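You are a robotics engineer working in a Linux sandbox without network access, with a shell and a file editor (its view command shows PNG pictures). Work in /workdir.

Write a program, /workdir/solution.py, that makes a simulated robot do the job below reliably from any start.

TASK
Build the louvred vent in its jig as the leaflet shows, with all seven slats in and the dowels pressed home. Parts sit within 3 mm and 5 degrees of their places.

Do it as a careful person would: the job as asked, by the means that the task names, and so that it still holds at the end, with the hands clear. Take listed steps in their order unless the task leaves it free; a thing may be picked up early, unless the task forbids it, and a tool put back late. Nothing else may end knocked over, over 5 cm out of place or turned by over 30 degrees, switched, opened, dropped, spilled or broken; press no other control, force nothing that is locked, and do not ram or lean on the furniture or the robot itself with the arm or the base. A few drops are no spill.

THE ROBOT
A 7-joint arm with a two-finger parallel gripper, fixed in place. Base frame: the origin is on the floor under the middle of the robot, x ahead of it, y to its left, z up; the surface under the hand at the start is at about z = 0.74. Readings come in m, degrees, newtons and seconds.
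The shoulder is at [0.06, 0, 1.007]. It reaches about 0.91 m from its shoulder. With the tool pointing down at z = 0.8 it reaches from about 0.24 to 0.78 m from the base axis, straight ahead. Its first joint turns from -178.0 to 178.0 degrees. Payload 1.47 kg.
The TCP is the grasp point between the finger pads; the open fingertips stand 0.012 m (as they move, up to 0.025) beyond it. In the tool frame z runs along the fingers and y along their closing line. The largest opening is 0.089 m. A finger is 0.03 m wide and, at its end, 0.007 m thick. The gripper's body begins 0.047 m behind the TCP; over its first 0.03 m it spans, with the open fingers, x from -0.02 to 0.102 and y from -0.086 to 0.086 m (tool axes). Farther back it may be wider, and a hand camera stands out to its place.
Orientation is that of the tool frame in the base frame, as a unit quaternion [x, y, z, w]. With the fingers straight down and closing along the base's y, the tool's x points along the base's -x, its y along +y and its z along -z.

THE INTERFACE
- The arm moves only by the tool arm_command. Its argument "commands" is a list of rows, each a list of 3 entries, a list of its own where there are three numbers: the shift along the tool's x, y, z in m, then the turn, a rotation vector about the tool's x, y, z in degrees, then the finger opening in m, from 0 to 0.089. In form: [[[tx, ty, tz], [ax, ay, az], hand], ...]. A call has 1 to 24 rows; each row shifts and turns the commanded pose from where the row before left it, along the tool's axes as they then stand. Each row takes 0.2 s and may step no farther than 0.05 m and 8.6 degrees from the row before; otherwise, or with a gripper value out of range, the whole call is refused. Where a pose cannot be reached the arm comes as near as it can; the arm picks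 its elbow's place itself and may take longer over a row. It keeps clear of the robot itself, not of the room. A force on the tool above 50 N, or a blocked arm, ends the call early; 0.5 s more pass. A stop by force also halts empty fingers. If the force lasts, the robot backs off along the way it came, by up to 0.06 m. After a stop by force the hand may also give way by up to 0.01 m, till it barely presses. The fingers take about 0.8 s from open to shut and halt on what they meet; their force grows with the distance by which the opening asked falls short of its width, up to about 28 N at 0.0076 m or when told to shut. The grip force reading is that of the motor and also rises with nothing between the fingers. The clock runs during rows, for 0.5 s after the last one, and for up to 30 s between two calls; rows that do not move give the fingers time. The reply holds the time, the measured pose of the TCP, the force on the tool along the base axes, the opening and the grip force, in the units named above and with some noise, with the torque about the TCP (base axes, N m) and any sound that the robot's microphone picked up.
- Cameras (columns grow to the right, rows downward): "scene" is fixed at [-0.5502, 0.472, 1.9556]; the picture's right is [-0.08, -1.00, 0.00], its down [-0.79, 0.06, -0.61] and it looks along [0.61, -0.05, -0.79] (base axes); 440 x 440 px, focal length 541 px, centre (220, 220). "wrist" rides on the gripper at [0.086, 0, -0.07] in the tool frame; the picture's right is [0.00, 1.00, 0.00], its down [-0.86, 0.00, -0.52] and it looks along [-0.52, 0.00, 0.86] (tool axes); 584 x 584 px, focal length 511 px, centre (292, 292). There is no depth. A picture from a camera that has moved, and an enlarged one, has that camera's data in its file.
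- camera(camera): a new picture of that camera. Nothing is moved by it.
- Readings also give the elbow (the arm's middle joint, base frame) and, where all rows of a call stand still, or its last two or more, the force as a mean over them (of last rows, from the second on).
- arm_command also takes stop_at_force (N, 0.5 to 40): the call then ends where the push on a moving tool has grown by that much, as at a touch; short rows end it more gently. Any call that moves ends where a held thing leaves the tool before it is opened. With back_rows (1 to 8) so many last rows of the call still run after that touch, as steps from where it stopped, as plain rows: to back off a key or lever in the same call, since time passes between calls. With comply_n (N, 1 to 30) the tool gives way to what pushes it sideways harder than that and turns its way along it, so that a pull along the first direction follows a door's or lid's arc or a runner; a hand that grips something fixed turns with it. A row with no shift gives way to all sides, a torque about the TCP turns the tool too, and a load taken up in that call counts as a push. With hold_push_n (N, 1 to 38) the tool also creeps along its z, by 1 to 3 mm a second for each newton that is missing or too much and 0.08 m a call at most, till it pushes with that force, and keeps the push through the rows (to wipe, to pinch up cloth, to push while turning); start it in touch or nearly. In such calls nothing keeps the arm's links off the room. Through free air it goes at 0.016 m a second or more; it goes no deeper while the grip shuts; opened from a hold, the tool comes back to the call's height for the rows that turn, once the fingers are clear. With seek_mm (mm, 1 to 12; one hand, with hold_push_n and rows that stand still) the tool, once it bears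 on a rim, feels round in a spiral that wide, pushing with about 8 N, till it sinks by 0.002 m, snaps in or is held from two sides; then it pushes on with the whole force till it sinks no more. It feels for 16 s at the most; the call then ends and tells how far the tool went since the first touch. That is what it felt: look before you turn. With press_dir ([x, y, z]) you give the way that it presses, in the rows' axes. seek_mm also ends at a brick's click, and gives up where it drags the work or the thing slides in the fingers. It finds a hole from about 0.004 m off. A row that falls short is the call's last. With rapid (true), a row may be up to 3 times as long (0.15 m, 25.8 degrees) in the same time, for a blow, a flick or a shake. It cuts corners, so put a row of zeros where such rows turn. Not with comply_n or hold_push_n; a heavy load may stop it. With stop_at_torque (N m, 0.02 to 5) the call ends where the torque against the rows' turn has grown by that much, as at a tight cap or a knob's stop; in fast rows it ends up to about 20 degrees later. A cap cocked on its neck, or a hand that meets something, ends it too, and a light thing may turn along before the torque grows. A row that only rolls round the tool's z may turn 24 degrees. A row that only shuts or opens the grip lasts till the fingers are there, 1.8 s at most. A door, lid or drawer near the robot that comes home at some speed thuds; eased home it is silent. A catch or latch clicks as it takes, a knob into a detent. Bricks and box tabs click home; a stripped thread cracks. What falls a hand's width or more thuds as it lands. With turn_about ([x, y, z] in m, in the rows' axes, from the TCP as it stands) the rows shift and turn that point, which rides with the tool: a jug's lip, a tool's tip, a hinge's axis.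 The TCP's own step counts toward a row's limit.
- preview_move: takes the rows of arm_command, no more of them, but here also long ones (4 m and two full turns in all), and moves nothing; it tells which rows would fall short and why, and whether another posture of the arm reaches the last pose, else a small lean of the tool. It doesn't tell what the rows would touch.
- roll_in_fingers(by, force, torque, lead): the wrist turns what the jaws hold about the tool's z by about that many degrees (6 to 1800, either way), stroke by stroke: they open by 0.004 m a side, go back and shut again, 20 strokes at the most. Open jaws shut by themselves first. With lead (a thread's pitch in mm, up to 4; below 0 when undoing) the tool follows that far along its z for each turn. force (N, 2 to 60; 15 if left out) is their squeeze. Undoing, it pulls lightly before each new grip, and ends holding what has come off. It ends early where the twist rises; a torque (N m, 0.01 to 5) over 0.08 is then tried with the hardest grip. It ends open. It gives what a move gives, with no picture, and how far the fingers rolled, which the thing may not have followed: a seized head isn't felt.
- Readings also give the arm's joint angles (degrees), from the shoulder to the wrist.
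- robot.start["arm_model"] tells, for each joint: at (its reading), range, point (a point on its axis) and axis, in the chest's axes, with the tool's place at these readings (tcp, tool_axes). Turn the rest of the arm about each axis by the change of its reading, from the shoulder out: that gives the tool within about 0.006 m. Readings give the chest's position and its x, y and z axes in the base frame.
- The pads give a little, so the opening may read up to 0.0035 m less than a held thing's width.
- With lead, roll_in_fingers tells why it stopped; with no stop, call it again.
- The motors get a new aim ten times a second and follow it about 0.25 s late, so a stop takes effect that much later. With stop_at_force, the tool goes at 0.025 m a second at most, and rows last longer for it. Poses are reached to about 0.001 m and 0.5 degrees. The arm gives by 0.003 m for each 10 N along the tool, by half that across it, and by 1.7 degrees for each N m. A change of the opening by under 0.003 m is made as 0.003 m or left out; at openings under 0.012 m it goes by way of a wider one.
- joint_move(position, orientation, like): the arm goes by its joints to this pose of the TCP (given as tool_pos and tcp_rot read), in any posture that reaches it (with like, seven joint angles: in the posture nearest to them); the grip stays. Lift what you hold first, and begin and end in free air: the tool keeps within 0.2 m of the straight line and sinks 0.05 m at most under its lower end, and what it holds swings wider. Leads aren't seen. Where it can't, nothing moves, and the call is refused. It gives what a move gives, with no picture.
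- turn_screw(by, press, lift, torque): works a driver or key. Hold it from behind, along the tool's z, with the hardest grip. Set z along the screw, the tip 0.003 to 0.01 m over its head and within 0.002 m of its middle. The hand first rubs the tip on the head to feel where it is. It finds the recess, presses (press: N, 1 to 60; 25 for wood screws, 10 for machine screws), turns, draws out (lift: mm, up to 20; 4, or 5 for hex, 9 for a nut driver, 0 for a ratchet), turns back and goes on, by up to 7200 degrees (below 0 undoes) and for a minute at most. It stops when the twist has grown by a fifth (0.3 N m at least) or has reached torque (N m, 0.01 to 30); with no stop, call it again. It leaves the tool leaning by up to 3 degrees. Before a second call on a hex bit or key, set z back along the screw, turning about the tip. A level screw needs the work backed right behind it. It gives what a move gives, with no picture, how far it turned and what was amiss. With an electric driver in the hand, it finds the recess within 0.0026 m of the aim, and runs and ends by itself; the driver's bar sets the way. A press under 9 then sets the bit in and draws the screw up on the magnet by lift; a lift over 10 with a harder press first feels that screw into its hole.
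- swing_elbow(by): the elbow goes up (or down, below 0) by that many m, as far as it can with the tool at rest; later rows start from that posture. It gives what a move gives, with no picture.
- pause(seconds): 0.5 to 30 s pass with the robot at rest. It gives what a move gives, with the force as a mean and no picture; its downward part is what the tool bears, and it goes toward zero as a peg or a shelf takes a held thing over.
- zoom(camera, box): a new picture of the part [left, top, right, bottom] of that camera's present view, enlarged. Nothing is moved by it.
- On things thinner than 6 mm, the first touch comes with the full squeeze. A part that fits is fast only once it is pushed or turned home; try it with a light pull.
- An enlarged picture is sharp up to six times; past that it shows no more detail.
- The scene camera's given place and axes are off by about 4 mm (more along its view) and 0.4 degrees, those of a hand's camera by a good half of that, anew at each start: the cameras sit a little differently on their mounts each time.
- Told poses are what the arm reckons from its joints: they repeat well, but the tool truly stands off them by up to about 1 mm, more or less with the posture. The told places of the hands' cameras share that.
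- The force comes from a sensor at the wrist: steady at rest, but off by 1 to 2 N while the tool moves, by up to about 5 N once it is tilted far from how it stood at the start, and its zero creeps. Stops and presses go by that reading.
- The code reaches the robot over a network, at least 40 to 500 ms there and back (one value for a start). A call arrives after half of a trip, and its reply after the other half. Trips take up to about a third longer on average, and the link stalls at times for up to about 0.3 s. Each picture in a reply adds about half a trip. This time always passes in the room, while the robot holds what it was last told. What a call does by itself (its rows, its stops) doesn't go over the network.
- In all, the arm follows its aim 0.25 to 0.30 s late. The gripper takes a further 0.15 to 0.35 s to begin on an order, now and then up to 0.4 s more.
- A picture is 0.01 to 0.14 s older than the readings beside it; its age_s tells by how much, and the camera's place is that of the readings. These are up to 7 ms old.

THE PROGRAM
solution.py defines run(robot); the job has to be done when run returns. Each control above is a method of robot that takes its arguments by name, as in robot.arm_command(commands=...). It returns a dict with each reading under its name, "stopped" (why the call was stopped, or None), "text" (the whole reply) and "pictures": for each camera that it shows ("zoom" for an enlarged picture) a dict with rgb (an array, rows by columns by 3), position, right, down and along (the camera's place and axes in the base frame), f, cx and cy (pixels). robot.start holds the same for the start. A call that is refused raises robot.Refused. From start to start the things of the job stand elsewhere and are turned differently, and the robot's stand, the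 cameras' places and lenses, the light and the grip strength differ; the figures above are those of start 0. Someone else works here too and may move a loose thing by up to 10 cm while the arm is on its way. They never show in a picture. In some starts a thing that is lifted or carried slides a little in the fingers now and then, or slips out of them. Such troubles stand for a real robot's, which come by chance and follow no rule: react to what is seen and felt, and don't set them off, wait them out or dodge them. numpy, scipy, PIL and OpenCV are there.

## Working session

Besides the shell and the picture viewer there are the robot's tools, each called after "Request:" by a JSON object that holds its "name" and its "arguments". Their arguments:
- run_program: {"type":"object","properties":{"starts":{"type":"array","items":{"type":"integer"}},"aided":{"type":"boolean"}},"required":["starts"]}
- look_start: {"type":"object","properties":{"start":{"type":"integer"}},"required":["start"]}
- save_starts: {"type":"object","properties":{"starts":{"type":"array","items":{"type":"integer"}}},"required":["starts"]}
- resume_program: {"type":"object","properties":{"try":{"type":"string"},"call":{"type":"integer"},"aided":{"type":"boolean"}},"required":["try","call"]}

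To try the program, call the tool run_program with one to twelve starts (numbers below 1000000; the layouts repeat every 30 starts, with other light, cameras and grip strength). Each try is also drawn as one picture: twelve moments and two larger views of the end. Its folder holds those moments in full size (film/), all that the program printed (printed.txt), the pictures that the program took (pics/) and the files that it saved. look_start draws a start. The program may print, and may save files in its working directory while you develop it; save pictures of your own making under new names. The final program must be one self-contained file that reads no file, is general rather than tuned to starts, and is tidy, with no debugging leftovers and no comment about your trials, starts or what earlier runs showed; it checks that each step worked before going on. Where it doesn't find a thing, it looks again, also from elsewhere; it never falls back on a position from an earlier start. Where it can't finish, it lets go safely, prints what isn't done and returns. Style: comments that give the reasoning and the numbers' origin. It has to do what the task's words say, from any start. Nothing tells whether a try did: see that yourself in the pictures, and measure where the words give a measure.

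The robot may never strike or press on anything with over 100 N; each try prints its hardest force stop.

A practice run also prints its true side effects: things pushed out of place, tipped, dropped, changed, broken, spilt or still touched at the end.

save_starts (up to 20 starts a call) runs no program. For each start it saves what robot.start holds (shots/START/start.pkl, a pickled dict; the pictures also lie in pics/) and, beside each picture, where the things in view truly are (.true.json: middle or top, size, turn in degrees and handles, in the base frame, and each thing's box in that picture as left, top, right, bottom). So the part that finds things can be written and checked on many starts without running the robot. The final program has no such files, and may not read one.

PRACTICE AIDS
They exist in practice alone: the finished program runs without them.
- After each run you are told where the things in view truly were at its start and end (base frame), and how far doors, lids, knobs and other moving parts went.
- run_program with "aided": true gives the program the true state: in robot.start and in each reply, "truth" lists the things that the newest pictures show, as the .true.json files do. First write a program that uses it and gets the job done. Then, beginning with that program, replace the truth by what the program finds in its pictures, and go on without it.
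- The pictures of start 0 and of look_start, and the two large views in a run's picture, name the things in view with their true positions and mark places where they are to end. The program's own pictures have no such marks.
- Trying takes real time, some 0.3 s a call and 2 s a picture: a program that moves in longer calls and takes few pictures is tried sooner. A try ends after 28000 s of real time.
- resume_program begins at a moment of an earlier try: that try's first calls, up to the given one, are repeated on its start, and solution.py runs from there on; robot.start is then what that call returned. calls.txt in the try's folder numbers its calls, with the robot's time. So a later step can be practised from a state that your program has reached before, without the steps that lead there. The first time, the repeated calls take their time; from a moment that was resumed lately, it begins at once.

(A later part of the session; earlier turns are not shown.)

```bash
cd /workdir; wc -l src/*.py; cat src/g_build.py
```

```text
   142 src/a_head.py
   223 src/b_arm.py
   298 src/c_eyes.py
   123 src/d_parts.py
   217 src/e_find.py
   280 src/f_plan.py
   787 src/g_build.py
  2070 total


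# ---------------------------------------------------------------------------- the job

TOLD_LEVEL = 0.74
SIDES, ENDS = {1: 'left', -1: 'right'}, {-1: 'near', 1: 'far'}
# The leaflet's steps in its order, as name: (kind, side, place along the jambs).
STEPS = {**{kind.name: (kind, side, 0) for side, kind in JAMBS.items()},
         **{f'{ENDS[end]} rail': (RAIL, 0, end * SOCKET_X) for end in ENDS},
         **{f'slat {i + 1}': (SLAT, 0, x) for i, x in enumerate(MOUTHS)},
         **{f'{ENDS[end]} {SIDES[side]} dowel': (DOWEL, side, end * HOLE_X) for side in SIDES for end in ENDS},
         **{f'{SIDES[side]} strip': (STRIP, side, 0) for side in SIDES}}


def view(target, bearing, tilt, distance):
    """The tool's pose for a picture of the target; the camera looks `tilt` from straight down toward `bearing`."""
    return (shift(*target) @ turn('z', bearing) @ DOWN @ turn('y', tilt) @ turn('z', 90) @ shift(z=-distance)
            @ inv(WRIST_CAMERA))


class Builder:
    def __init__(self, robot):
        self.robot, self.arm, self.camera = robot, Arm(robot), Camera()
        self.kinematics = self.arm.kinematics
        self.planner = Planner(self.kinematics)
        self.level = TOLD_LEVEL
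        self.jig = self.leaflet = None
        self.measured_up = False
        self.survey_shifts = itertools.cycle([(0, 0), (0.04, 0.04), (-0.04, -0.04), (0.04, -0.04)])
        self.loose, self.built, self.done = [], {}, set()
        self.tried = []                            # the hand's poses at the picks of the present step
        self.held = self.hold = self.grip = None   # the thing in the hand, its pose in the tool frame, its grip
        self.grain = None                          # the marks on it
        self.engaged = None                        # the seat whose guides it may be in

    # ------------------------------------------------------------------ what is where

    @property
    def bench(self):
        return self.jig @ shift(z=-PLATE)

    def fixtures(self):
        boxes = boxes_of(self.built.values())
        if self.jig is not None:
            boxes += placed(self.jig, JIG_BOXES)
        if self.leaflet is not None:
            boxes += placed(self.leaflet, LEAFLET_BOXES)
        return boxes

    def room(self, but=None):
        """All that is known to stand about, with the robot's own foot."""
        foot = placed(pose(pos=self.kinematics.shoulder), [box((-0.06, 0.06), (-0.06, 0.06), (-0.27, -0.1))])
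        return Room(foot + self.fixtures() + boxes_of(thing for thing in self.loose if thing is not but),
                    [] if self.jig is None else placed(self.bench, WALLS), self.level)

    def hand(self):
        """What it holds may have slid down by some millimetres."""
        if not self.held:
            return Hand(self.arm.opening)
        return Hand(self.grip.width, [(self.hold @ shift(*-by * self.grip.way), self.held.kind.half) for by in (0, 0.012)])

    def station(self, x):
        """The frame midway between the jambs, x along them."""
        left, right = (apply(self.built[JAMBS[side].name].pose, (x, 0, 0)) for side in (1, -1))
        return flat(*(left + right) / 2, heading(left - right) - 90)

    def seat(self, name):
        kind, side, x = STEPS[name]
        both_ways = HALF_TURNS[:2]
        if kind in JAMBS.values():
            return Seat(name, kind, self.jig @ shift(0, side * JAMB_Y, kind.half[2]), [np.eye(4)], 0.0135, JAMB_ENTRY)
        if kind is RAIL:
            return Seat(name, kind, self.station(x) @ turn('z', 90), both_ways, 0.046)
        if kind is SLAT:
            # The grooves fall away from the robot at 45 degrees and hold a slat's middle 21 mm under their mouths.
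            frame = self.station(x + 0.021) @ shift(z=0.002) @ turn('y', -45) @ turn('z', 90)
            return Seat(name, kind, frame, both_ways, 0.0585, SLAT_ENTRY, least=0.041, most=0.029)
        top = self.built[JAMBS[side].name].pose @ shift(x, side * HOLE_Y, JAMB_HALF[2])
        if kind is STRIP:
            return Seat(name, kind, top @ shift(z=kind.half[2]), both_ways, 0.014)
        lies = [turn('z', a) @ turn('y', b) for a in range(0, 360, 30) for b in (90, -90)]
        return Seat(name, kind, top @ shift(z=kind.half[0] - HOLE_DEPTH), lies, HOLE_DEPTH, least=0.012, most=0.006, push=8)

    # ------------------------------------------------------------------ moving and looking

    def travel(self, goal, height=0.06):
        """The tallest loose things, the slats in their block, stand 0.058 m high; go over them wherever they may be."""
        arm, q = self.arm, self.kinematics.solve(goal, strict=False)
        if q is None:
            raise NoWay('a pose is out of reach')
        room, hand = self.room(self.held), self.hand()
        poses = self.planner.route((arm.aim, arm.joints), (goal, q), room, hand, height)
        if poses is None and hand.lowest(arm.aim) < self.level + 0.1:
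            self.rise(0.06)   # the arm may be too folded or stretched to lift the hand straight up
            poses = self.planner.route((arm.aim, arm.joints), (goal, q), room, hand, height)
        if poses is None:
            raise NoWay('no clear way was found')
        arm.move(*poses, step=0.03 if self.held else 0.045, degrees=8.4, rest=1)
        arm.take_posture(arm.joints if self.held else q)

    def rise(self, by):
        """Feel the way up, and a little toward an easy reach."""
        arm = self.arm
        inward = turn('z', self.kinematics.bearing(arm.aim[:3, 3]))[:3, 0] * np.sign(0.45 - self.kinematics.radius(arm.aim[:3, 3]))
        arm.follow([raised(arm.aim, by / 2), shift(*inward * by / 4) @ raised(arm.aim, by)], step=0.005, stop_at_force=6)

    def snap(self):
        picture = Picture(self.robot.camera(camera='wrist')['pictures']['wrist'], self.camera)
        picture.cover(placed(picture.tool, finger_boxes(self.arm.reply['width'])), 1.5 * MM)
        return picture

    def look_from(self, views, height):
        """A picture from the first of these poses that the arm reaches with ease, or None."""
        room, hand = self.room(), Hand(OPEN)
        self.arm.opening = OPEN
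        for T in views:
            q = self.planner.posture(T, room)
            if q is not None and self.kinematics.strain(q) < 0.5 and room.gap(T, hand) > 0.03:
                with contextlib.suppress(NoWay):
                    self.travel(T, height)
                    return self.snap()
        return None

    def look_down_on(self, targets):
        """Pictures from 0.45 m up, which keeps the hand above the leaflet."""
        if abs(wrap(self.kinematics.bearing(targets[-1]) - self.arm.joints[0])) < abs(
                wrap(self.kinematics.bearing(targets[0]) - self.arm.joints[0])):
            targets = targets[::-1]
        pictures = [self.look_from((view(target, self.kinematics.bearing(target), tilt, 0.45 / np.cos(np.radians(tilt)))
                                    for tilt in (0, 10, -10, 20, -20, 30, -31, 40)), 0.28) for target in targets]
        if not any(pictures):
            raise Trouble('the hand cannot get over the bench')
        return [picture for picture in pictures if picture]

    def look_round_jig(self, sides):
        """Pictures that each hold the whole jig, from these bearings in its frame."""
        ahead = heading(self.jig[:3, 0])
        pictures = [self.look_from((view(self.jig[:3, 3], ahead + side + off, tilt, 0.33) for off in (0, 20, -20)
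                                    for tilt in ((-25, -15) if side else (5, -5, -15))), 0.14) for side in sides]
        return [picture for picture in pictures if picture]

    def look_round_part(self, kind, T):
        """Pictures that each hold the whole part, from its four sides."""
        distance = np.clip(2.4 * kind.half[0], 0.22, 0.34)
        pictures = [self.look_from((view(T[:3, 3], heading(T[:3, 0]) + side + off, tilt, distance) for off, tilt in
                                    ((0, -25), (25, -25), (-25, -25), (180, 20), (0, -12), (180, 8))), 0.16)
                    for side in (90, 0, -90, 180)]
        return [picture for picture in pictures if picture]

    def survey(self):
        """Pictures of all the bench in reach, each time from other places."""
        x, y = next(self.survey_shifts)
        return self.look_down_on([apply(self.bench, (x + across, y + along, 0)) for along, order in
                                  ((-0.42, 1), (-0.14, -1), (0.14, 1), (0.42, -1)) for across in (-0.05, 0.2)[::order]])

    def find_jig(self):
        """First in the fixed camera's picture, else in a sweep of the wrist camera."""
        shoulder = self.kinematics.shoulder
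        self.jig = find_jig([Picture(self.robot.start['pictures']['scene'], Camera())], self.level, shoulder)
        for radius in (0.45, 0.55):
            if self.jig is None:
                arc = [apply(flat(*shoulder[:2], self.level, a), (radius, 0, 0)) for a in range(-75, 76, 25)]
                self.jig = find_jig(self.look_down_on(arc), self.level, shoulder)
        if self.jig is None:
            raise Trouble('the jig was not found')

    def feel_plate(self):
        """Pictures can't well tell the plate's height from the camera's own, so touch the plate."""
        arm = self.arm
        arm.opening = 0
        home = flat(*self.jig[:3, 3], self.kinematics.bearing(self.jig[:3, 3])) @ DOWN @ shift(z=-tip(0))
        self.travel(raised(home, 0.03))
        if not arm.follow([raised(home, -0.02)], step=0.004, stop_at_force=3):
            raise Trouble('the jig\'s plate was not felt')
        self.jig = raised(self.jig, arm.measured[2, 3] - home[2, 3])
        self.level = self.jig[2, 3] - PLATE
        arm.move(raised(home, 0.04))

    def calibrate(self):
        """The jig's place and the wrist camera's mounting, from the screws seen from three sides."""
        pictures = []
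        for sides in ((90, 0, -90), (-60, 30, 120)):
            pictures += self.look_round_jig(sides)
            self.camera.error = np.eye(4)
            (_, T), = Plan(pictures, self.jig @ shift(z=JIG_RIM_Z), (-0.25, 0.25), (-0.2, 0.2), 0.003).search(
                JIG_RIMS, np.arange(-4, 5), 1)
            T, _, _ = fit(JIG_RIMS, T, pictures, [0.004, 0.004, 0, 0, 0, 1],
                          camera_spread=[0.004, 0.004, 0.004, 0.3, 0.3, 0.3])
            T = T @ shift(z=-JIG_RIM_Z)
            stops = apply(T, [[(x, y, 0.0135) for y in np.linspace(-0.06, 0.06, 25)] for x in (-0.159, 0.159)])
            colours = np.vstack([picture.sample(stops, np.eye(3)).reshape(-1, 3) for picture in pictures])
            self.camera.gain *= JIG_WOOD / np.nanmedian(colours, 0)
            for _ in range(3):
                T, share, count = fit(JIG_SCREWS, T, pictures, [0.002, 0.002, 0, 0, 0, 0.5],
                                      camera_spread=[0.002, 0.002, 0.002, 0.3, 0.3, 0.3])
            if share > 0.5 and count > 150:
                self.jig = T
                return
        raise Trouble('the jig could not be measured')

    def take_stock(self, pictures=None):
        """Find all that is not built in, looking again from elsewhere if something is missing."""
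        wanted = {kind: kind.count - sum(thing.kind is kind for thing in self.built.values()) for kind in KINDS}
        pictures = pictures or self.survey()
        before = self.loose
        for last in (False, True):
            leaflet = find_leaflet(pictures, self.bench, AREA)
            self.leaflet = self.leaflet if leaflet is None else leaflet
            found = find_things(pictures, self.bench, AREA, wanted, self.fixtures())
            self.loose = found + [thing for thing in before if thing.stray]
            for kind in PARTS:
                olds = [thing for thing in before if thing.kind is kind]
                if last or any(thing.stray for thing in olds):
                    for _ in range(wanted[kind] - sum(thing.kind is kind for thing in found)):
                        found += self.find_fallen(kind, pictures, found, [thing.pose for thing in olds])
            if last or self.leaflet is not None and len(found) == sum(wanted.values()):
                break
            pictures = pictures + self.survey()
        self.loose = found

    def find_fallen(self, kind, pictures, known, guesses):
        """Look for a part that may lie any way up, first in the survey and then from close by; returns [part] or []."""
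        known = known + list(self.built.values())
        alike = boxes_of(thing for thing in known if thing.kind.red == kind.red)
        unlike = boxes_of(thing for thing in known if thing.kind.red != kind.red)
        (unlike if kind.red else alike).extend(placed(self.jig, JIG_BOXES[1:]))
        unlike += placed(self.jig, JIG_BOXES[:1]) + ([] if self.leaflet is None else placed(self.leaflet, LEAFLET_BOXES))
        T, cover = Leftovers(pictures, kind.red, self.bench, alike, unlike).search(kind.half, guesses)
        if cover < 0.3:
            return []
        pictures = pictures + self.look_round_part(kind, T)
        T, cover = Leftovers(pictures, kind.red, self.bench, alike, unlike).search(kind.half, [T], anywhere=False)
        if cover < 0.5:
            return []
        screens, swing = alike + unlike, np.degrees(2 * MM / kind.half)
        for _ in range(2):
            T, _, _ = fit(balanced(kind.outline, 4), T, pictures, [0.004, 0.002, 0.002, min(swing[1:]), swing[0], swing[0]],
                          kind.tint, screens)
        return [Thing(kind, right_way_up(kind, settled(kind, T, self.level), pictures, screens), stray=True)]

    def look_into_jig(self, side):
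        """A picture from the left (1) or the right; the jambs, which the jig leaves some play, are measured anew."""
        pictures = self.look_round_jig([90 * side]) or self.look_round_jig([0])
        if not pictures:
            raise Trouble('the jig cannot be looked into')
        for side, kind in JAMBS.items():
            if kind.name in self.built:
                jamb = self.built[kind.name]
                T, share, count = fit(jamb_top(side), jamb.pose, pictures, [0.0012, 0.0012, 0, 0, 0, 0.3], RED,
                                      boxes_of(thing for thing in self.built.values() if thing.kind in (DOWEL, STRIP)))
                if share > 0.4 and count > 100:
                    jamb.pose = T
        return pictures

    def see_seated(self, seat, pictures):
        """How far the seat's part shows from home along its way in, or None where it does not show there."""
        kind, home = seat.kind, seat.frame @ seat.lies[0]
        screens = placed(self.jig, JIG_BOXES) + boxes_of(thing for name, thing in self.built.items() if name != seat.name)
        # Only a slat's way in runs across the view; the depth of the other parts is felt.
        edges, spread = ((SLAT_TOP, [0.0003, 0.0003, 0.008, 0, 0.5, 0.1]) if kind is SLAT else
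< truncated lines 270-502 >
...       if not options:
            raise Trouble(f'the fingers cannot get at the {seat.name}')
        home = min(options, key=lambda option: option[:2])[2]
        arm.opening = 0
        self.travel(seat.backed(home, start + 0.008), 0.085)
        idle = np.array(arm.reply['ft_force'])
        arm.follow([seat.backed(home, -0.004)], step=0.002, stop_at_force=4)
        left = self.bear(seat, home, idle, force, -2.5 * MM)
        arm.follow([seat.backed(home, max(left, 0) + by) for by in (0.003, 0.02)], step=0.008)
        return left

    # ------------------------------------------------------------------ parts that lie awkwardly

    def free_spots(self, thing, axis, margin):
        """Seats for a thing with this axis upright, the handiest first: at an easy reach, and near the jig."""
        kind, boxes = thing.kind, self.room(thing).boxes
        lies = [(turn('y', 90), turn('x', 90), np.eye(4))[axis] @ twin for twin in HALF_TURNS]
        if kind is SLAT and axis != 1:   # it is too thin to stand by itself
            slats = boxes_of(other for other in self.loose if other.kind is SLAT and other is not thing)
            for block, slot in itertools.product((other for other in self.loose if other.kind is SLAT_BLOCK), SLOTS):
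                T = block.pose @ shift(0, slot, SLOT_FLOOR - SLAT_BLOCK.half[2] + kind.half[axis])
                if gap(apply(T @ lies[0], kind.points), slats) > 0.012:
                    yield Seat('slot', kind, T, lies, 0.016)
            return
        spots = [flat(*apply(self.bench, (x, y, kind.half[axis])), heading(self.jig[:3, 0]) + a) for a in range(0, 180, 30)
                 for x, y in itertools.product(*(np.arange(low + 0.08, high - 0.08, 0.04) for low, high in BENCH))]
        spots.sort(key=lambda T: 3 * abs(self.kinematics.radius(T[:3, 3]) - 0.42) + apart(T, self.jig)[0])
        for T in spots:
            points = apply(T @ lies[0], kind.points)
            on_bench = apply(inv(self.bench), points)[:, :2, None] - BENCH
            if (on_bench * [1, -1]).min() > 0.04 and gap(points, boxes) > margin:
                yield Seat('bench', kind, T, lies, 0.004)

    def set_down(self, T):
        """Lower the held part to T, or till something bears it if it has slid in the fingers. A slat feels for its slot."""
        arm, thing = self.arm, self.held
        in_slot = thing.kind is SLAT and abs(T[2, 1]) < 0.5
        self.travel(raised(T @ inv(self.hold), 0.04))
        if thing.kind is not DOWEL:
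            self.see_hold(self.snap())
        for aside in SLOT_AIMS:
            home = T @ shift(y=aside * MM) @ inv(self.hold)
            arm.move(raised(home, 0.026), step=0.008, rest=1)
            if not arm.follow([raised(home, -0.012)], step=0.002, stop_at_force=3):
                raise Trouble(f'nothing was felt under the {thing.kind.name}')
            if not in_slot or arm.measured[2, 3] - home[2, 3] < 0.009:
                self.let_go(T[:3, :3] @ self.grip.way)
                thing.pose = pose(T[:3, :3], [*thing.pose[:2, 3], T[2, 3]])
                self.loose.append(thing)
                return
            arm.move(raised(home, 0.026))
        raise Trouble('the slat does not go into its slot')

    def takes(self, thing, choices):
        """The grips that can be taken on a thing, but for those that were tried in vain."""
        fresh = [grip for grip in choices
                 if not any(np.less(apart(thing.pose @ grip.tool, T), (0.008, 8)).all() for T in self.tried)]
        return self.planner.takes(thing, fresh, self.room(thing))

    def stage(self, thing, choices, axis, seat=None):
        """Move a part so that this axis is upright: to where it can be taken to the seat from, else just into the open.

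        Returns whether one of these grips does that.
        """
        planner, kind, room, options = self.planner, thing.kind, self.room(thing), []
        takes = list(itertools.islice(self.takes(thing, choices), 8))
        for spot in itertools.islice(self.free_spots(thing, axis, 0.025 if seat and axis else 0.045), 150 * bool(takes)):
            for lie in spot.lies:
                there = planner.transfer(takes, Seat(spot.name, kind, spot.frame, [lie], spot.travel), room)
                onward = there and ((0,) if seat is None else planner.transfer(
                    planner.takes(Thing(kind, spot.frame @ lie), FITTING_GRIPS[kind], room), seat, room))
                if onward:
                    options.append((there[0] + onward[0], spot.frame @ lie, there[1]))
            if len(options) > 7:
                break
        if options:
            _, T, grip = min(options, key=lambda option: option[0])
            self.pick(thing, grip)
            self.set_down(T)
        return bool(options)

    def rearrange(self, thing, seat):
        """Bring a part that cannot be built in from where it lies one move nearer to that; returns whether it could.

        One that lies on its side is stood on end, where the fingers get at its other faces.
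        """
        kind = thing.kind
        fallen = FALLEN_GRIPS[kind] * thing.stray
        upright = CARRYING_GRIPS[kind] + [grip for grip in fallen if grip.way[2] > 0.5]
        return (self.stage(thing, upright, 2, seat)
                or self.stage(thing, [grip for grip in fallen if grip.lean >= 45 and grip.way[2] < 0.5], 0, seat)
                or self.stage(thing, [grip for grip in fallen if abs(grip.way[1]) > 0.5], 1)
                or thing.stray and self.stage(thing, upright + [grip for grip in fallen if grip.way[2] < -0.5], 2))

    def drag(self, thing):
        """Slide a part that no grip gets at into the open, with the shut fingertips pressed on it."""
        arm, room, hand, options = self.arm, self.room(thing), bare_hand(0), []
        above = thing.pose[:3, 3] + 0.4 * UP
        top = above - UP * first_hit(above, -UP[None], thing.boxes)[0]
        points = apply(raised(thing.pose, 2 * MM), thing.kind.points)
        for a, b in itertools.product(range(0, 360, 30), range(0, 360, 45)):
            by, T = 0.05 * turn('z', a)[:3, 0], flat(*top, b) @ DOWN @ shift(z=-tip(0))
            on_bench = apply(inv(self.bench), top + by)[:2, None] - BENCH
            gaps = [gap(points + part * by, room.boxes) for part in (0, 0.3, 1)]
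            if (on_bench * [1, -1]).min() > 0.04 and gaps[1] > min(gaps[0], 0) - MM:
                cost = sum(self.planner.stand(shift(*part * by) @ T, UP, room, hand)[0] for part in (0, 1))
                options.append((cost - gaps[2] / 0.01, T, by))
        cost, T, by = min(options, key=lambda option: option[0], default=(np.inf, None, None))
        if cost == np.inf:
            raise Trouble(f'no grip takes a {thing.kind.name} from where it lies')
        arm.opening = 0
        self.travel(raised(T, 0.02))
        if arm.follow([raised(T, -0.006)], step=0.002, stop_at_force=4):
            arm.follow([shift(*by) @ raised(arm.aim, -MM)], step=0.005, stop_at_force=12)
        self.rise(0.04)
        self.take_stock()

    def rake_in(self, strip):
        room, options = self.room(), []
        for rake, along in itertools.product(RAKES, np.arange(-0.16, 0.161, 0.04)):
            T = strip.pose @ shift(along) @ rake.tool
            inward = -T[:3, 0] * [1, 1, 0] / np.linalg.norm(T[:2, 0])
            if inward @ (T[:3, 3] - self.kinematics.shoulder) < 0:
                cost, _ = self.planner.stand(T, UP, room, bare_hand(OPEN))
                options.append((rake.cost + cost + abs(along) / 0.04, T, inward))
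        cost, T, inward = min(options, key=lambda option: option[0])
        if cost == np.inf:
            raise Trouble('a cover strip is out of reach')
        arm = self.arm
        self.hover(T, UP)
        if not arm.follow([raised(T, 0.03), T], step=0.005, stop_at_force=4):
            arm.follow([shift(*inward * 0.09) @ T], step=0.005, stop_at_force=6)
        arm.follow([shift(*-inward * 0.006) @ arm.aim, raised(arm.aim, 0.06)], step=0.01)
        self.take_stock()

    # ------------------------------------------------------------------ the steps

    def plan(self, seat):
        """The handiest loose part for the seat, its grip and how it is to lie there.

        A fallen part goes first, as it may lie on others.
        """
        for _ in range(5):
            things = sorted((thing for thing in self.loose if thing.kind is seat.kind),
                            key=lambda thing: (not thing.stray, self.kinematics.radius(thing.pose[:3, 3])))
            if not things:
                raise Trouble(f'no {seat.kind.name} is to be found')
            for stray in (True, False):
                group = [thing for thing in things if thing.stray == stray]
                for thing in group:
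                    plan = self.planner.transfer(self.takes(thing, FITTING_GRIPS[seat.kind]), seat, self.room(thing))
                    if plan:
                        return thing, *plan[1:]
                if any(self.rearrange(thing, seat) for thing in group):
                    break
            else:
                far = self.kinematics.radius(things[0].pose[:3, 3]) > 0.55
                (self.rake_in if seat.kind is STRIP and far else self.drag)(things[0])
        raise Trouble(f'no grip takes a {seat.kind.name} to its place')

    def fetch(self, seat):
        """Get a part into the seat's guides, unless one has fallen in by itself."""
        thing = next((thing for thing in self.loose if thing.kind is seat.kind and seat.guides(thing.pose)), None)
        if thing:
            self.loose.remove(thing)
        else:
            thing, grip, lie = self.plan(seat)
            self.pick(thing, grip)
            self.travel(self.before(seat, lie))
            (self.insert_dowel if seat.kind is DOWEL else self.insert)(seat, lie)
            self.let_go(seat.frame[:3, 2])
        thing.short = seat.least if seat.kind is DOWEL else seat.error(thing.pose)[0]
        thing.pose = seat.frame @ seat.lies[0]
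        self.built[seat.name] = thing

    def build_in(self, name):
        seat = self.seat(name)
        kind = seat.kind
        if name not in self.built:
            self.fetch(seat)
        thing = self.built[name]
        if kind is not SLAT:
            # A dowel's press fit takes 10 to 14 N. A part is home where twice that gains no more way.
            for force in (28, 36):
                if thing.short > (1.5 if kind is DOWEL else 2) * MM:
                    thing.short = self.press(seat, (0, 0, kind.half[0 if kind is DOWEL else 2]), thing.short, force)
            if thing.short > 2.8 * MM:
                if kind not in (RAIL, DOWEL):   # it fits loosely, so it rests on something and has to come off again
                    self.strike_off(name)
                raise Trouble(f'the {name} stands {thing.short / MM:.0f} mm proud')
        for _ in range(3):
            left = self.check(name)
            if left < 2 * MM:
                self.done.add(name)
                self.tried = []
                return
            if kind is SLAT:   # its own weight has not taken it all the way
                self.press(seat, (0, -0.0028, SLAT_HALF[2] - 0.0006), left, 10)
        raise Trouble(f'the {name} stays {left / MM:.0f} mm short of home')

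    def check(self, name):
        """How far a part that was let go of shows from home; it is struck off if no picture shows it there."""
        first = STEPS[name][1] or -np.sign(self.arm.joints[6])
        for side in (first, -first):
            pictures = self.look_into_jig(side)
            left = self.see_seated(self.seat(name), pictures)
            if left is not None:
                return left
        self.strike_off(name)
        raise Trouble(f'the {name} is not seen in its place')

    def strike_off(self, name):
        thing = self.built.pop(name)
        thing.stray = True
        self.loose.append(thing)
        self.done.discard(name)

    def put_back(self):
        """To where it came from; or to a free spot, if it came from where it had fallen."""
        thing, takes = self.held, [(0, self.grip, self.arm.joints)]
        spots = self.free_spots(thing, 1 if abs(self.grip.way[1]) > 0.5 else 2, 0.025)
        for spot in itertools.islice(spots, 150 * thing.stray):
            plan = self.planner.transfer(takes, spot, self.room())
            if plan:
                return self.set_down(spot.frame @ plan[2])
        return self.set_down(thing.pose)

    def free_hand(self):
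        """Put down what is still in the hand, and lift the hand off the work."""
        arm = self.arm
        with contextlib.suppress(Trouble):
            arm.follow([arm.aim])
            if self.holds() and (not self.engaged or self.back_out()):
                self.put_back()
        if self.held:
            thing, seat = self.held, self.engaged
            self.let_go(seat.frame[:3, 2] if seat else UP)
            if not seat:   # till it is seen, take it to have fallen straight down
                thing.pose = raised(thing.pose, self.level - apply(thing.pose, thing.kind.points)[:, 2].min())
            thing.stray = True
            self.loose.append(thing)
        self.rise(0.04)

    def recover(self):
        """After a trouble, look at everything afresh. Till a rail joins them, a jamb may have been knocked out."""
        self.free_hand()
        if len(self.built) <= len(JAMBS):
            for name in list(self.built):
                with contextlib.suppress(Trouble):
                    self.check(name)
        if self.measured_up:
            self.take_stock()

    def prepare(self):
        self.find_jig()
        pictures = self.survey()
        self.leaflet = find_leaflet(pictures, self.bench, AREA)
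        self.feel_plate()
        self.calibrate()
        self.measured_up = True
        self.take_stock(pictures)

    def to_do(self):
        return [name for name in STEPS if name not in self.done]

    def work(self):
        """Take the steps in their order; give up after seven troubles in a row."""
        troubles = 0
        for _ in range(3 * len(STEPS)):
            if not self.to_do() or troubles == 7:
                return
            try:
                if troubles:
                    self.recover()
                if not self.measured_up:
                    self.prepare()
                self.build_in(self.to_do()[0])
                troubles = 0
            except (Trouble, self.robot.Refused) as trouble:
                print(f'Trouble: {trouble}.')
                troubles += 1


def run(robot):
    builder = Builder(robot)
    try:
        builder.work()
    finally:
        if builder.to_do():
            with contextlib.suppress(Trouble, robot.Refused):
                builder.free_hand()
                builder.rise(0.1)
            print('Not done: ' + ', '.join(builder.to_do()) + '.')
        else:   # the last check has left the hand 0.2 m over the work
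            print('The vent is built.')
```

```bash
cd /workdir; cat src/f_plan.py
```

```text
# ---------------------------------------------------------------------------- planning

SPARE = 0.010        # the fingers come in this much wider than a part
LET_GO = 0.006       # and open by this much to let go of it
ROOM = 0.0015        # the least gap between the hand and anything else


class Room:
    """What the hand has to keep clear of: things and walls as boxes, and the bench under them."""

    def __init__(self, things, walls, level):
        self.boxes, self.walls, self.level = things + walls, walls, level
        self.points = box_outline(things, 0.006)

    def gap(self, T, hand):
        corners = apply(inv(T), self.points)
        corners = corners[((corners > hand.points.min(0) - 0.02) & (corners < hand.points.max(0) + 0.02)).all(1)]
        return min(gap(apply(T, hand.points), self.boxes), gap(corners, hand.boxes) if len(corners) else 1)

    def clear(self, T, hand):
        """The gap for work at T. The bench's height is known best, and a wall has to leave room to open and turn."""
        if hand.lowest(T) < self.level or gap(apply(T, BODY_POINTS), self.walls) < 0.04:
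            return -1
        return self.gap(T, hand)


@functools.cache
def close_edges(kind, roll):
    """A kind's edges for close pictures from the side that this roll turns up, in that side's frame."""
    return moved(turn('x', -roll), balanced(kind.outline, 4)) if roll else kind.close


class Grip:
    """A way to hold a thing, with the pads' lowest corner `depth` under its top.

    The hand is turned by `yaw` against the thing; at 0 the fingers close along its y and the camera is
    on its +x side. The pads lie `offset` from its middle toward the camera's side. `lean` tips the fingers
    that way, which lifts the camera. With a `roll` about its length, another of its faces counts as its top.
    `cost` ranks the grips of one kind.
    """

    def __init__(self, kind, cost, offset, lean, depth, yaw, roll):
        self.cost, self.lean, self.face, self.edges = cost, lean, turn('x', roll), close_edges(kind, roll)
        self.way = self.face[:3, 2]
        self.half = half = np.abs(kind.half @ self.face[:3, :3])
        self.width = 2 * half[0 if yaw % 180 else 1]
        self.loose = max(self.width + LET_GO, 0.0125)   # narrower openings go by way of a wider one
        a = np.radians(lean)
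        tips = shift(offset + PAD * np.cos(a) * np.clip(lean / 45, -1, 1), 0, half[2] - depth + PAD * abs(np.sin(a)))
        self.tool = self.face @ turn('z', yaw) @ tips @ DOWN @ turn('y', lean) @ shift(z=-tip(self.width))
        self.pivot = apply(turn('z', yaw), (offset, 0, half[2] - depth / 2))   # in the face's frame


def grips(kind, choices, yaws=(0, 180), rolls=(0,)):
    """choices are (cost, offset, lean, depth) in mm and degrees; those that bring the palm too near are left out."""
    every = [Grip(kind, cost, offset * MM, lean, depth * MM, yaw, roll)
             for cost, offset, lean, depth in choices for yaw in yaws for roll in rolls]
    return [grip for grip in every if gap(apply(grip.tool, BODY_POINTS), [(np.eye(4), kind.half)]) > 0]


def carrying(kind, offsets, depths, rolls=(0,)):
    """Grips that only have to carry a thing; the best is upright, deep and over the middle."""
    return grips(kind, [(abs(offset) / max(offsets) + abs(lean) / 30 + i / 2, offset, lean, depth)
                        for offset in sorted({*offsets, *(-offset for offset in offsets)})
                        for i, depth in enumerate(depths) for lean in (0, 15, -15, 30, -30, 45, 60)], rolls=rolls)


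# A dowel close by the jig, or far off and lying crosswise, can only be taken by its ends.
CARRYING_GRIPS = {
    **{kind: carrying(kind, (0, 30, 60, 90), (28, 18)) for kind in JAMBS.values()},
    RAIL: carrying(RAIL, (0, 20, 40, 58), (28, 14)),
    SLAT: carrying(SLAT, (0, 25, 50), (18,)),
    DOWEL: carrying(DOWEL, (0, 9), (9.2, 8.2)) + grips(DOWEL, [(1.2, offset, 0, 9.2) for offset in (20, -20)]) + grips(
        DOWEL, [(0.8, 0, 0, 9.2), (1.1, 11, 0, 9.2), (1.1, -11, 0, 9.2), (1.4, 2, 20, 9.2), (1.4, -2, -20, 9.2),
                (1.8, 0, 33, 9.2), (2.3, 0, 45, 9.2), (2.8, 2, 60, 9.2), (3, 0, 0, 8.2)], yaws=(90, 270)),
    STRIP: carrying(STRIP, (0, 40, 80), (11.5,)),
}

# For parts that have fallen over. The shallower grips stay above the jig's plate or a strip close by.
FALLEN_GRIPS = {
    **{kind: carrying(kind, (0, 30, 70), (20, 8.5), (90, 270)) + carrying(kind, (0, 30, 70), (28, 18), (180,))
       for kind in JAMBS.values()},
    RAIL: carrying(RAIL, (0, 25, 55), (15, 8), (90, 270)),
    SLAT: carrying(SLAT, (0, 25, 50, 70), (11, 6.2, 5.3), (90, 270)) + carrying(SLAT, (0, 25, 50, 70), (12, 7), (0, 180)),
    DOWEL: [],
    STRIP: carrying(STRIP, (0, 40, 80), (28, 18), (90, 270)),
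}

# A strip too far off for any grip is raked in: the open fingers lean over it and come down behind it.
RAKES = grips(STRIP, [(lean / 30, 41, lean, 10.5) for lean in (25, 35, 45, 55)], yaws=(90, 270))

# Grips for building in. The camera sees about 80 mm ahead of the pads, so rails, slats and strips
# are held such that an end or a hole is in view. A lying dowel is taken by one end with the hand
# leaning 60 degrees, which leaves it leaning 30 degrees the other way once the dowel stands up.
FITTING_GRIPS = {
    **{kind: CARRYING_GRIPS[kind] for kind in JAMBS.values()},
    RAIL: grips(RAIL, [(cost + i / 2, offset, lean, depth) for i, depth in enumerate((28, 20)) for cost, offset, lean
                            in ((0, 0, 15), (0.4, 15, 0), (0.6, 0, 30), (1.2, 35, -12), (1.5, -10, 45))]),
    SLAT: grips(SLAT, [(lean / 50 + abs(aside) / 20, max(0, 12 - lean) + aside, lean, 13 + lean / 10)
                            for lean in (0, 15, 23, 30, 35, 40, 50, 60) for aside in (0, 15, -15)[:2 + (lean > 20)]]),
    DOWEL: grips(DOWEL, [(abs(lean - 60) / 10, -7, lean, 9.2) for lean in (60, 55, 63)]),
    STRIP: grips(STRIP, [(abs(offset) / 50 + lean / 50, offset, lean, 11.5) for offset, lean in
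                              ((40, 0), (65, 0), (90, 0), (22, 15), (45, 15), (8, 30), (35, 30))]),
}


# Ways into the guides, in mm: a shift toward the end on the camera's side, a shift across, and how far that end and
# the other are past the guides' rim. A jamb or a slat has 1 mm of play or less, so one end goes in first with room
# to spare and then guides the other. A slat meets its groove's lower wall 7.7 mm before the sharp lip of the upper
# one, so it passes the first on the far side and then leans on it to pass the lip.
JAMB_ENTRY = [(-3, 0, -4, -12), (-3, 0, 5, -3), (1, 0, 5, -3), (1, 0, 5, 5), (0, 0, 7, 7)]
SLAT_ENTRY = [(-2, -1, -4, -10), (-2, -1, 5, -1), (0.8, -1, 5, -1), (0.8, -1, 5, 5), (0, 1, 5, 5), (0, 1, 11.5, 11.5)]
PLAIN_ENTRY = [(0, 0, -4, -4), (0, 0, 7, 7)]
# After a miss the part is aimed anew, and then off to each side by a little more than its play (mm along, across).
AIMS = [(0, 0), (0, 0), (1.5, 0), (-1.5, 0), (0, 1.4), (0, -1.4), (3, 0), (-3, 0)]
# A dowel's chamfer finds its hole from 1.9 mm off (mm toward the camera, and aside).
DOWEL_AIMS = [(0, 0), (-2.4, 0), (2.4, 0), (0, 2.2), (0, -2.2), (-4.6, 0), (4.6, 0)]
SLOT_AIMS = [0, 2.2, -2.2, 4.4, -4.4, 6.6, -6.6]   # and so does a slat's with a slot of its block


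class Seat:
    """Where a part belongs. It goes in along the frame's -z and first meets its guides `travel` before home.

    `lies` are its possible poses in that frame. The hand takes it in at least to `least` before
    home, and at most to `most`, with a push of no more than `push`.
    """

    def __init__(self, name, kind, frame, lies, travel, entry=PLAIN_ENTRY, least=0.0, most=0.0, push=14):
        self.name, self.kind, self.frame, self.lies = name, kind, frame, lies
        self.travel, self.entry, self.least, self.most, self.push = travel, entry, least, most, push

    def stations(self, ahead):
        """The entry as moves in the seat's frame; ahead is 1 if the camera is on the frame's +x side, else -1."""
        half = self.kind.half
        return [shift(ahead * along, across, self.travel - (lead + trail) / 2 - half[2])
                @ turn('y', np.degrees(ahead * (lead - trail) / (2 * half[0]))) @ shift(z=half[2])
                for along, across, lead, trail in np.array(self.entry) * MM]

    def foot(self, T):
        """The level, along the way in, of the foremost corner of a part at T."""
        return apply(inv(self.frame) @ T, CORNERS * self.kind.half)[:, 2].min()

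    def backed(self, T, by):
        return shift(*self.frame[:3, 2] * by) @ T

    def error(self, T):
        """How far a part at T is from home: along the way in, across it, and in degrees."""
        offset = apply(inv(self.frame), T[:3, 3])
        if self.kind is DOWEL:
            angle = np.degrees(np.arccos(min(1, abs(T[:3, 0] @ self.frame[:3, 2]))))
        else:
            angle = min(apart(self.frame @ self.lies[0] @ twin, T)[1] for twin in self.kind.twins)
        return offset[2], np.linalg.norm(offset[:2]), angle

    def guides(self, T):
        """Whether a part at T is in so far that it can be left to itself or pressed home."""
        along, across, angle = self.error(T)
        return along < self.least + 0.003 and across < 0.004 and angle < (12 if self.kind is DOWEL else 2.5)


class Planner:
    def __init__(self, kinematics):
        self.kinematics = kinematics

    def posture(self, T, room):
        """Joint angles for T with the forearm clear of the room, or None."""
        q = self.kinematics.solve(T)
        if q is None or gap(self.kinematics.link_points(q), room.boxes) < 0.05:
            return None
        return q

    def stand(self, T, way, room, hand):
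        """The cost of having the hand at T, which it leaves along `way`, and the posture there."""
        q = self.posture(T, room)
        if q is None or self.kinematics.solve_from(raised(T, 0.03), q) is None:
            return np.inf, None
        least = min(room.clear(shift(*by * way) @ T, hand) for by in (0, 0.01, 0.025))
        if least < ROOM:
            return np.inf, None
        return self.kinematics.strain(q) + max(0, 0.006 - least) / 0.004, q

    def lookout(self, T, way, room):
        """A pose 65 mm from T along `way` for the open hand, a little aside where reach or room ask for it; or None."""
        inward = self.kinematics.bearing(T[:3, 3]) + 180
        for by, aside in [(0, 0), *itertools.product((0.02, 0.04), (0, 45, -45, 90, -90, 180))]:
            over = shift(*by * turn('z', inward + aside)[:3, 0] + 0.065 * way) @ T
            if self.posture(over, room) is not None and room.gap(over, bare_hand(OPEN)) > 0.012:
                return over
        return None

    def release(self, seat, T, room, grip, least=ROOM):
        """How far before home the hand has to let go, T being its pose with the part at home."""
        for short in np.arange(seat.most, seat.least + 1e-6, 1.5 * MM):
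            if room.clear(seat.backed(T, short), bare_hand(grip.loose)) >= least:
                return short
        return None

    def takes(self, thing, choices, room):
        """(cost, grip, posture) for each grip that the hand can take on the thing, by the grips' rank."""
        for grip in sorted(choices, key=lambda grip: grip.cost):
            T, way = thing.pose @ grip.tool, thing.pose[:3, :3] @ grip.way
            if T[2, 2] < -0.3:   # fingers that point farther up would take the wrist down to the bench
                cost, q = self.stand(T, way, room, bare_hand(grip.width + SPARE))
                if q is not None and self.lookout(T, way, room) is not None:
                    yield grip.cost + cost, grip, q

    def transfer(self, takes, seat, room):
        """The best (cost, grip, lie) to bring a thing to the seat, or None."""
        best, best_cost = None, np.inf
        for take_cost, grip, start in takes:
            if grip.cost >= best_cost:
                break
            for lie in seat.lies:
                T = seat.frame @ lie @ grip.tool
                q = self.posture(seat.backed(T, seat.least), room) if take_cost < best_cost and T[2, 2] < -0.3 else None
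                if q is None:
                    continue
                cost = take_cost + self.kinematics.strain(q) + abs(q[6] - start[6]) / 400
                if cost >= best_cost or self.kinematics.solve_from(raised(seat.backed(T, seat.travel), 0.04), q) is None:
                    continue
                short = self.release(seat, T, room, grip)
                if short is not None and cost + (short - seat.most) / 0.006 < best_cost:
                    best_cost = cost + (short - seat.most) / 0.006
                    best = best_cost, grip, lie
        return best

    def shifted(self, T, q, by):
        """T shifted by that vector, or by as much of it as the joints allow, and the posture there."""
        for part in (1, 0.75, 0.5, 0.25)[:4 * by.any()]:
            solved = self.kinematics.solve_from(shift(*part * by) @ T, q)
            if solved is not None:
                return shift(*part * by) @ T, solved
        return T, q

    def leg(self, start, goal, room, hand, height):
        """From over start to over goal in an even sweep of the joints, at the lowest clear level `height` or more up.

        start and goal are (pose, posture). Returns the poses on the way, or None.
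        """
        kinematics = self.kinematics
        ends = [(kinematics.bearing(T[:3, 3]), kinematics.radius(T[:3, 3])) for T, _ in (start, goal)]
        for level in room.level + height + np.array([0, 0.015, 0.03, 0.05, 0.08, 0.12, 0.17, 0.22, 0.27]):
            def lifted(T, q):
                return self.shifted(T, q, UP * max(0, level - hand.lowest(T)))

            (A, qa), (B, qb) = lifted(*start), lifted(*goal)
            count = int(max(np.abs(qb - qa).max() / 6.5, apart(A, B)[0] / 0.035, apart(A, B)[1] / 7.5)) + 1
            sweep = []
            for q, (bearing, radius) in zip(np.linspace(qa, qb, count + 1)[1:-1], np.linspace(*ends, count + 1)[1:]):
                T = kinematics.forward(q)[0]
                if hand.loaded:   # a turning wrist would swing the load out over the bench's edge, so keep it on an arc
                    T, q = self.shifted(T, q, apply(flat(*kinematics.shoulder[:2], T[2, 3], bearing), (radius, 0, 0)) - T[:3, 3])
                T, q = lifted(T, q)
                if (room.gap(T, hand) < 0.012 or hand.lowest(T) < room.level + 0.03
                        or gap(kinematics.link_points(q), room.boxes) < 0.045):
                    break
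                sweep.append(T)
            else:
                if count == 1 or min(room.gap(T, hand) for T in (A, B)) > 0.008:
                    # The arm lags its aim and would cut the corners without a still row at each.
                    return [A, A, *sweep, B, B]
        return None

    def drawn_in(self, T):
        """The hand at T's bearing and at an easy reach, fingers down, as (pose, posture)."""
        shoulder = self.kinematics.shoulder
        T = flat(*shoulder[:2], max(T[2, 3], shoulder[2] - 0.1), self.kinematics.bearing(T[:3, 3])) @ shift(0.4) @ DOWN
        return T, self.kinematics.solve(T)

    def route(self, start, goal, room, hand, height):
        """Poses from start to goal, both (pose, posture), or None. The hand may have to be drawn in to pass the leaflet."""
        for vias in ([], [start], [goal], [start, goal]):
            stops = [start] + [self.drawn_in(T) for T, _ in vias] + [goal]
            if all(q is not None for _, q in stops):
                legs = [self.leg(a, b, room, hand, height) for a, b in zip(stops, stops[1:])]
                if all(legs):
                    return sum(legs, []) + [goal[0]]
        return None
```

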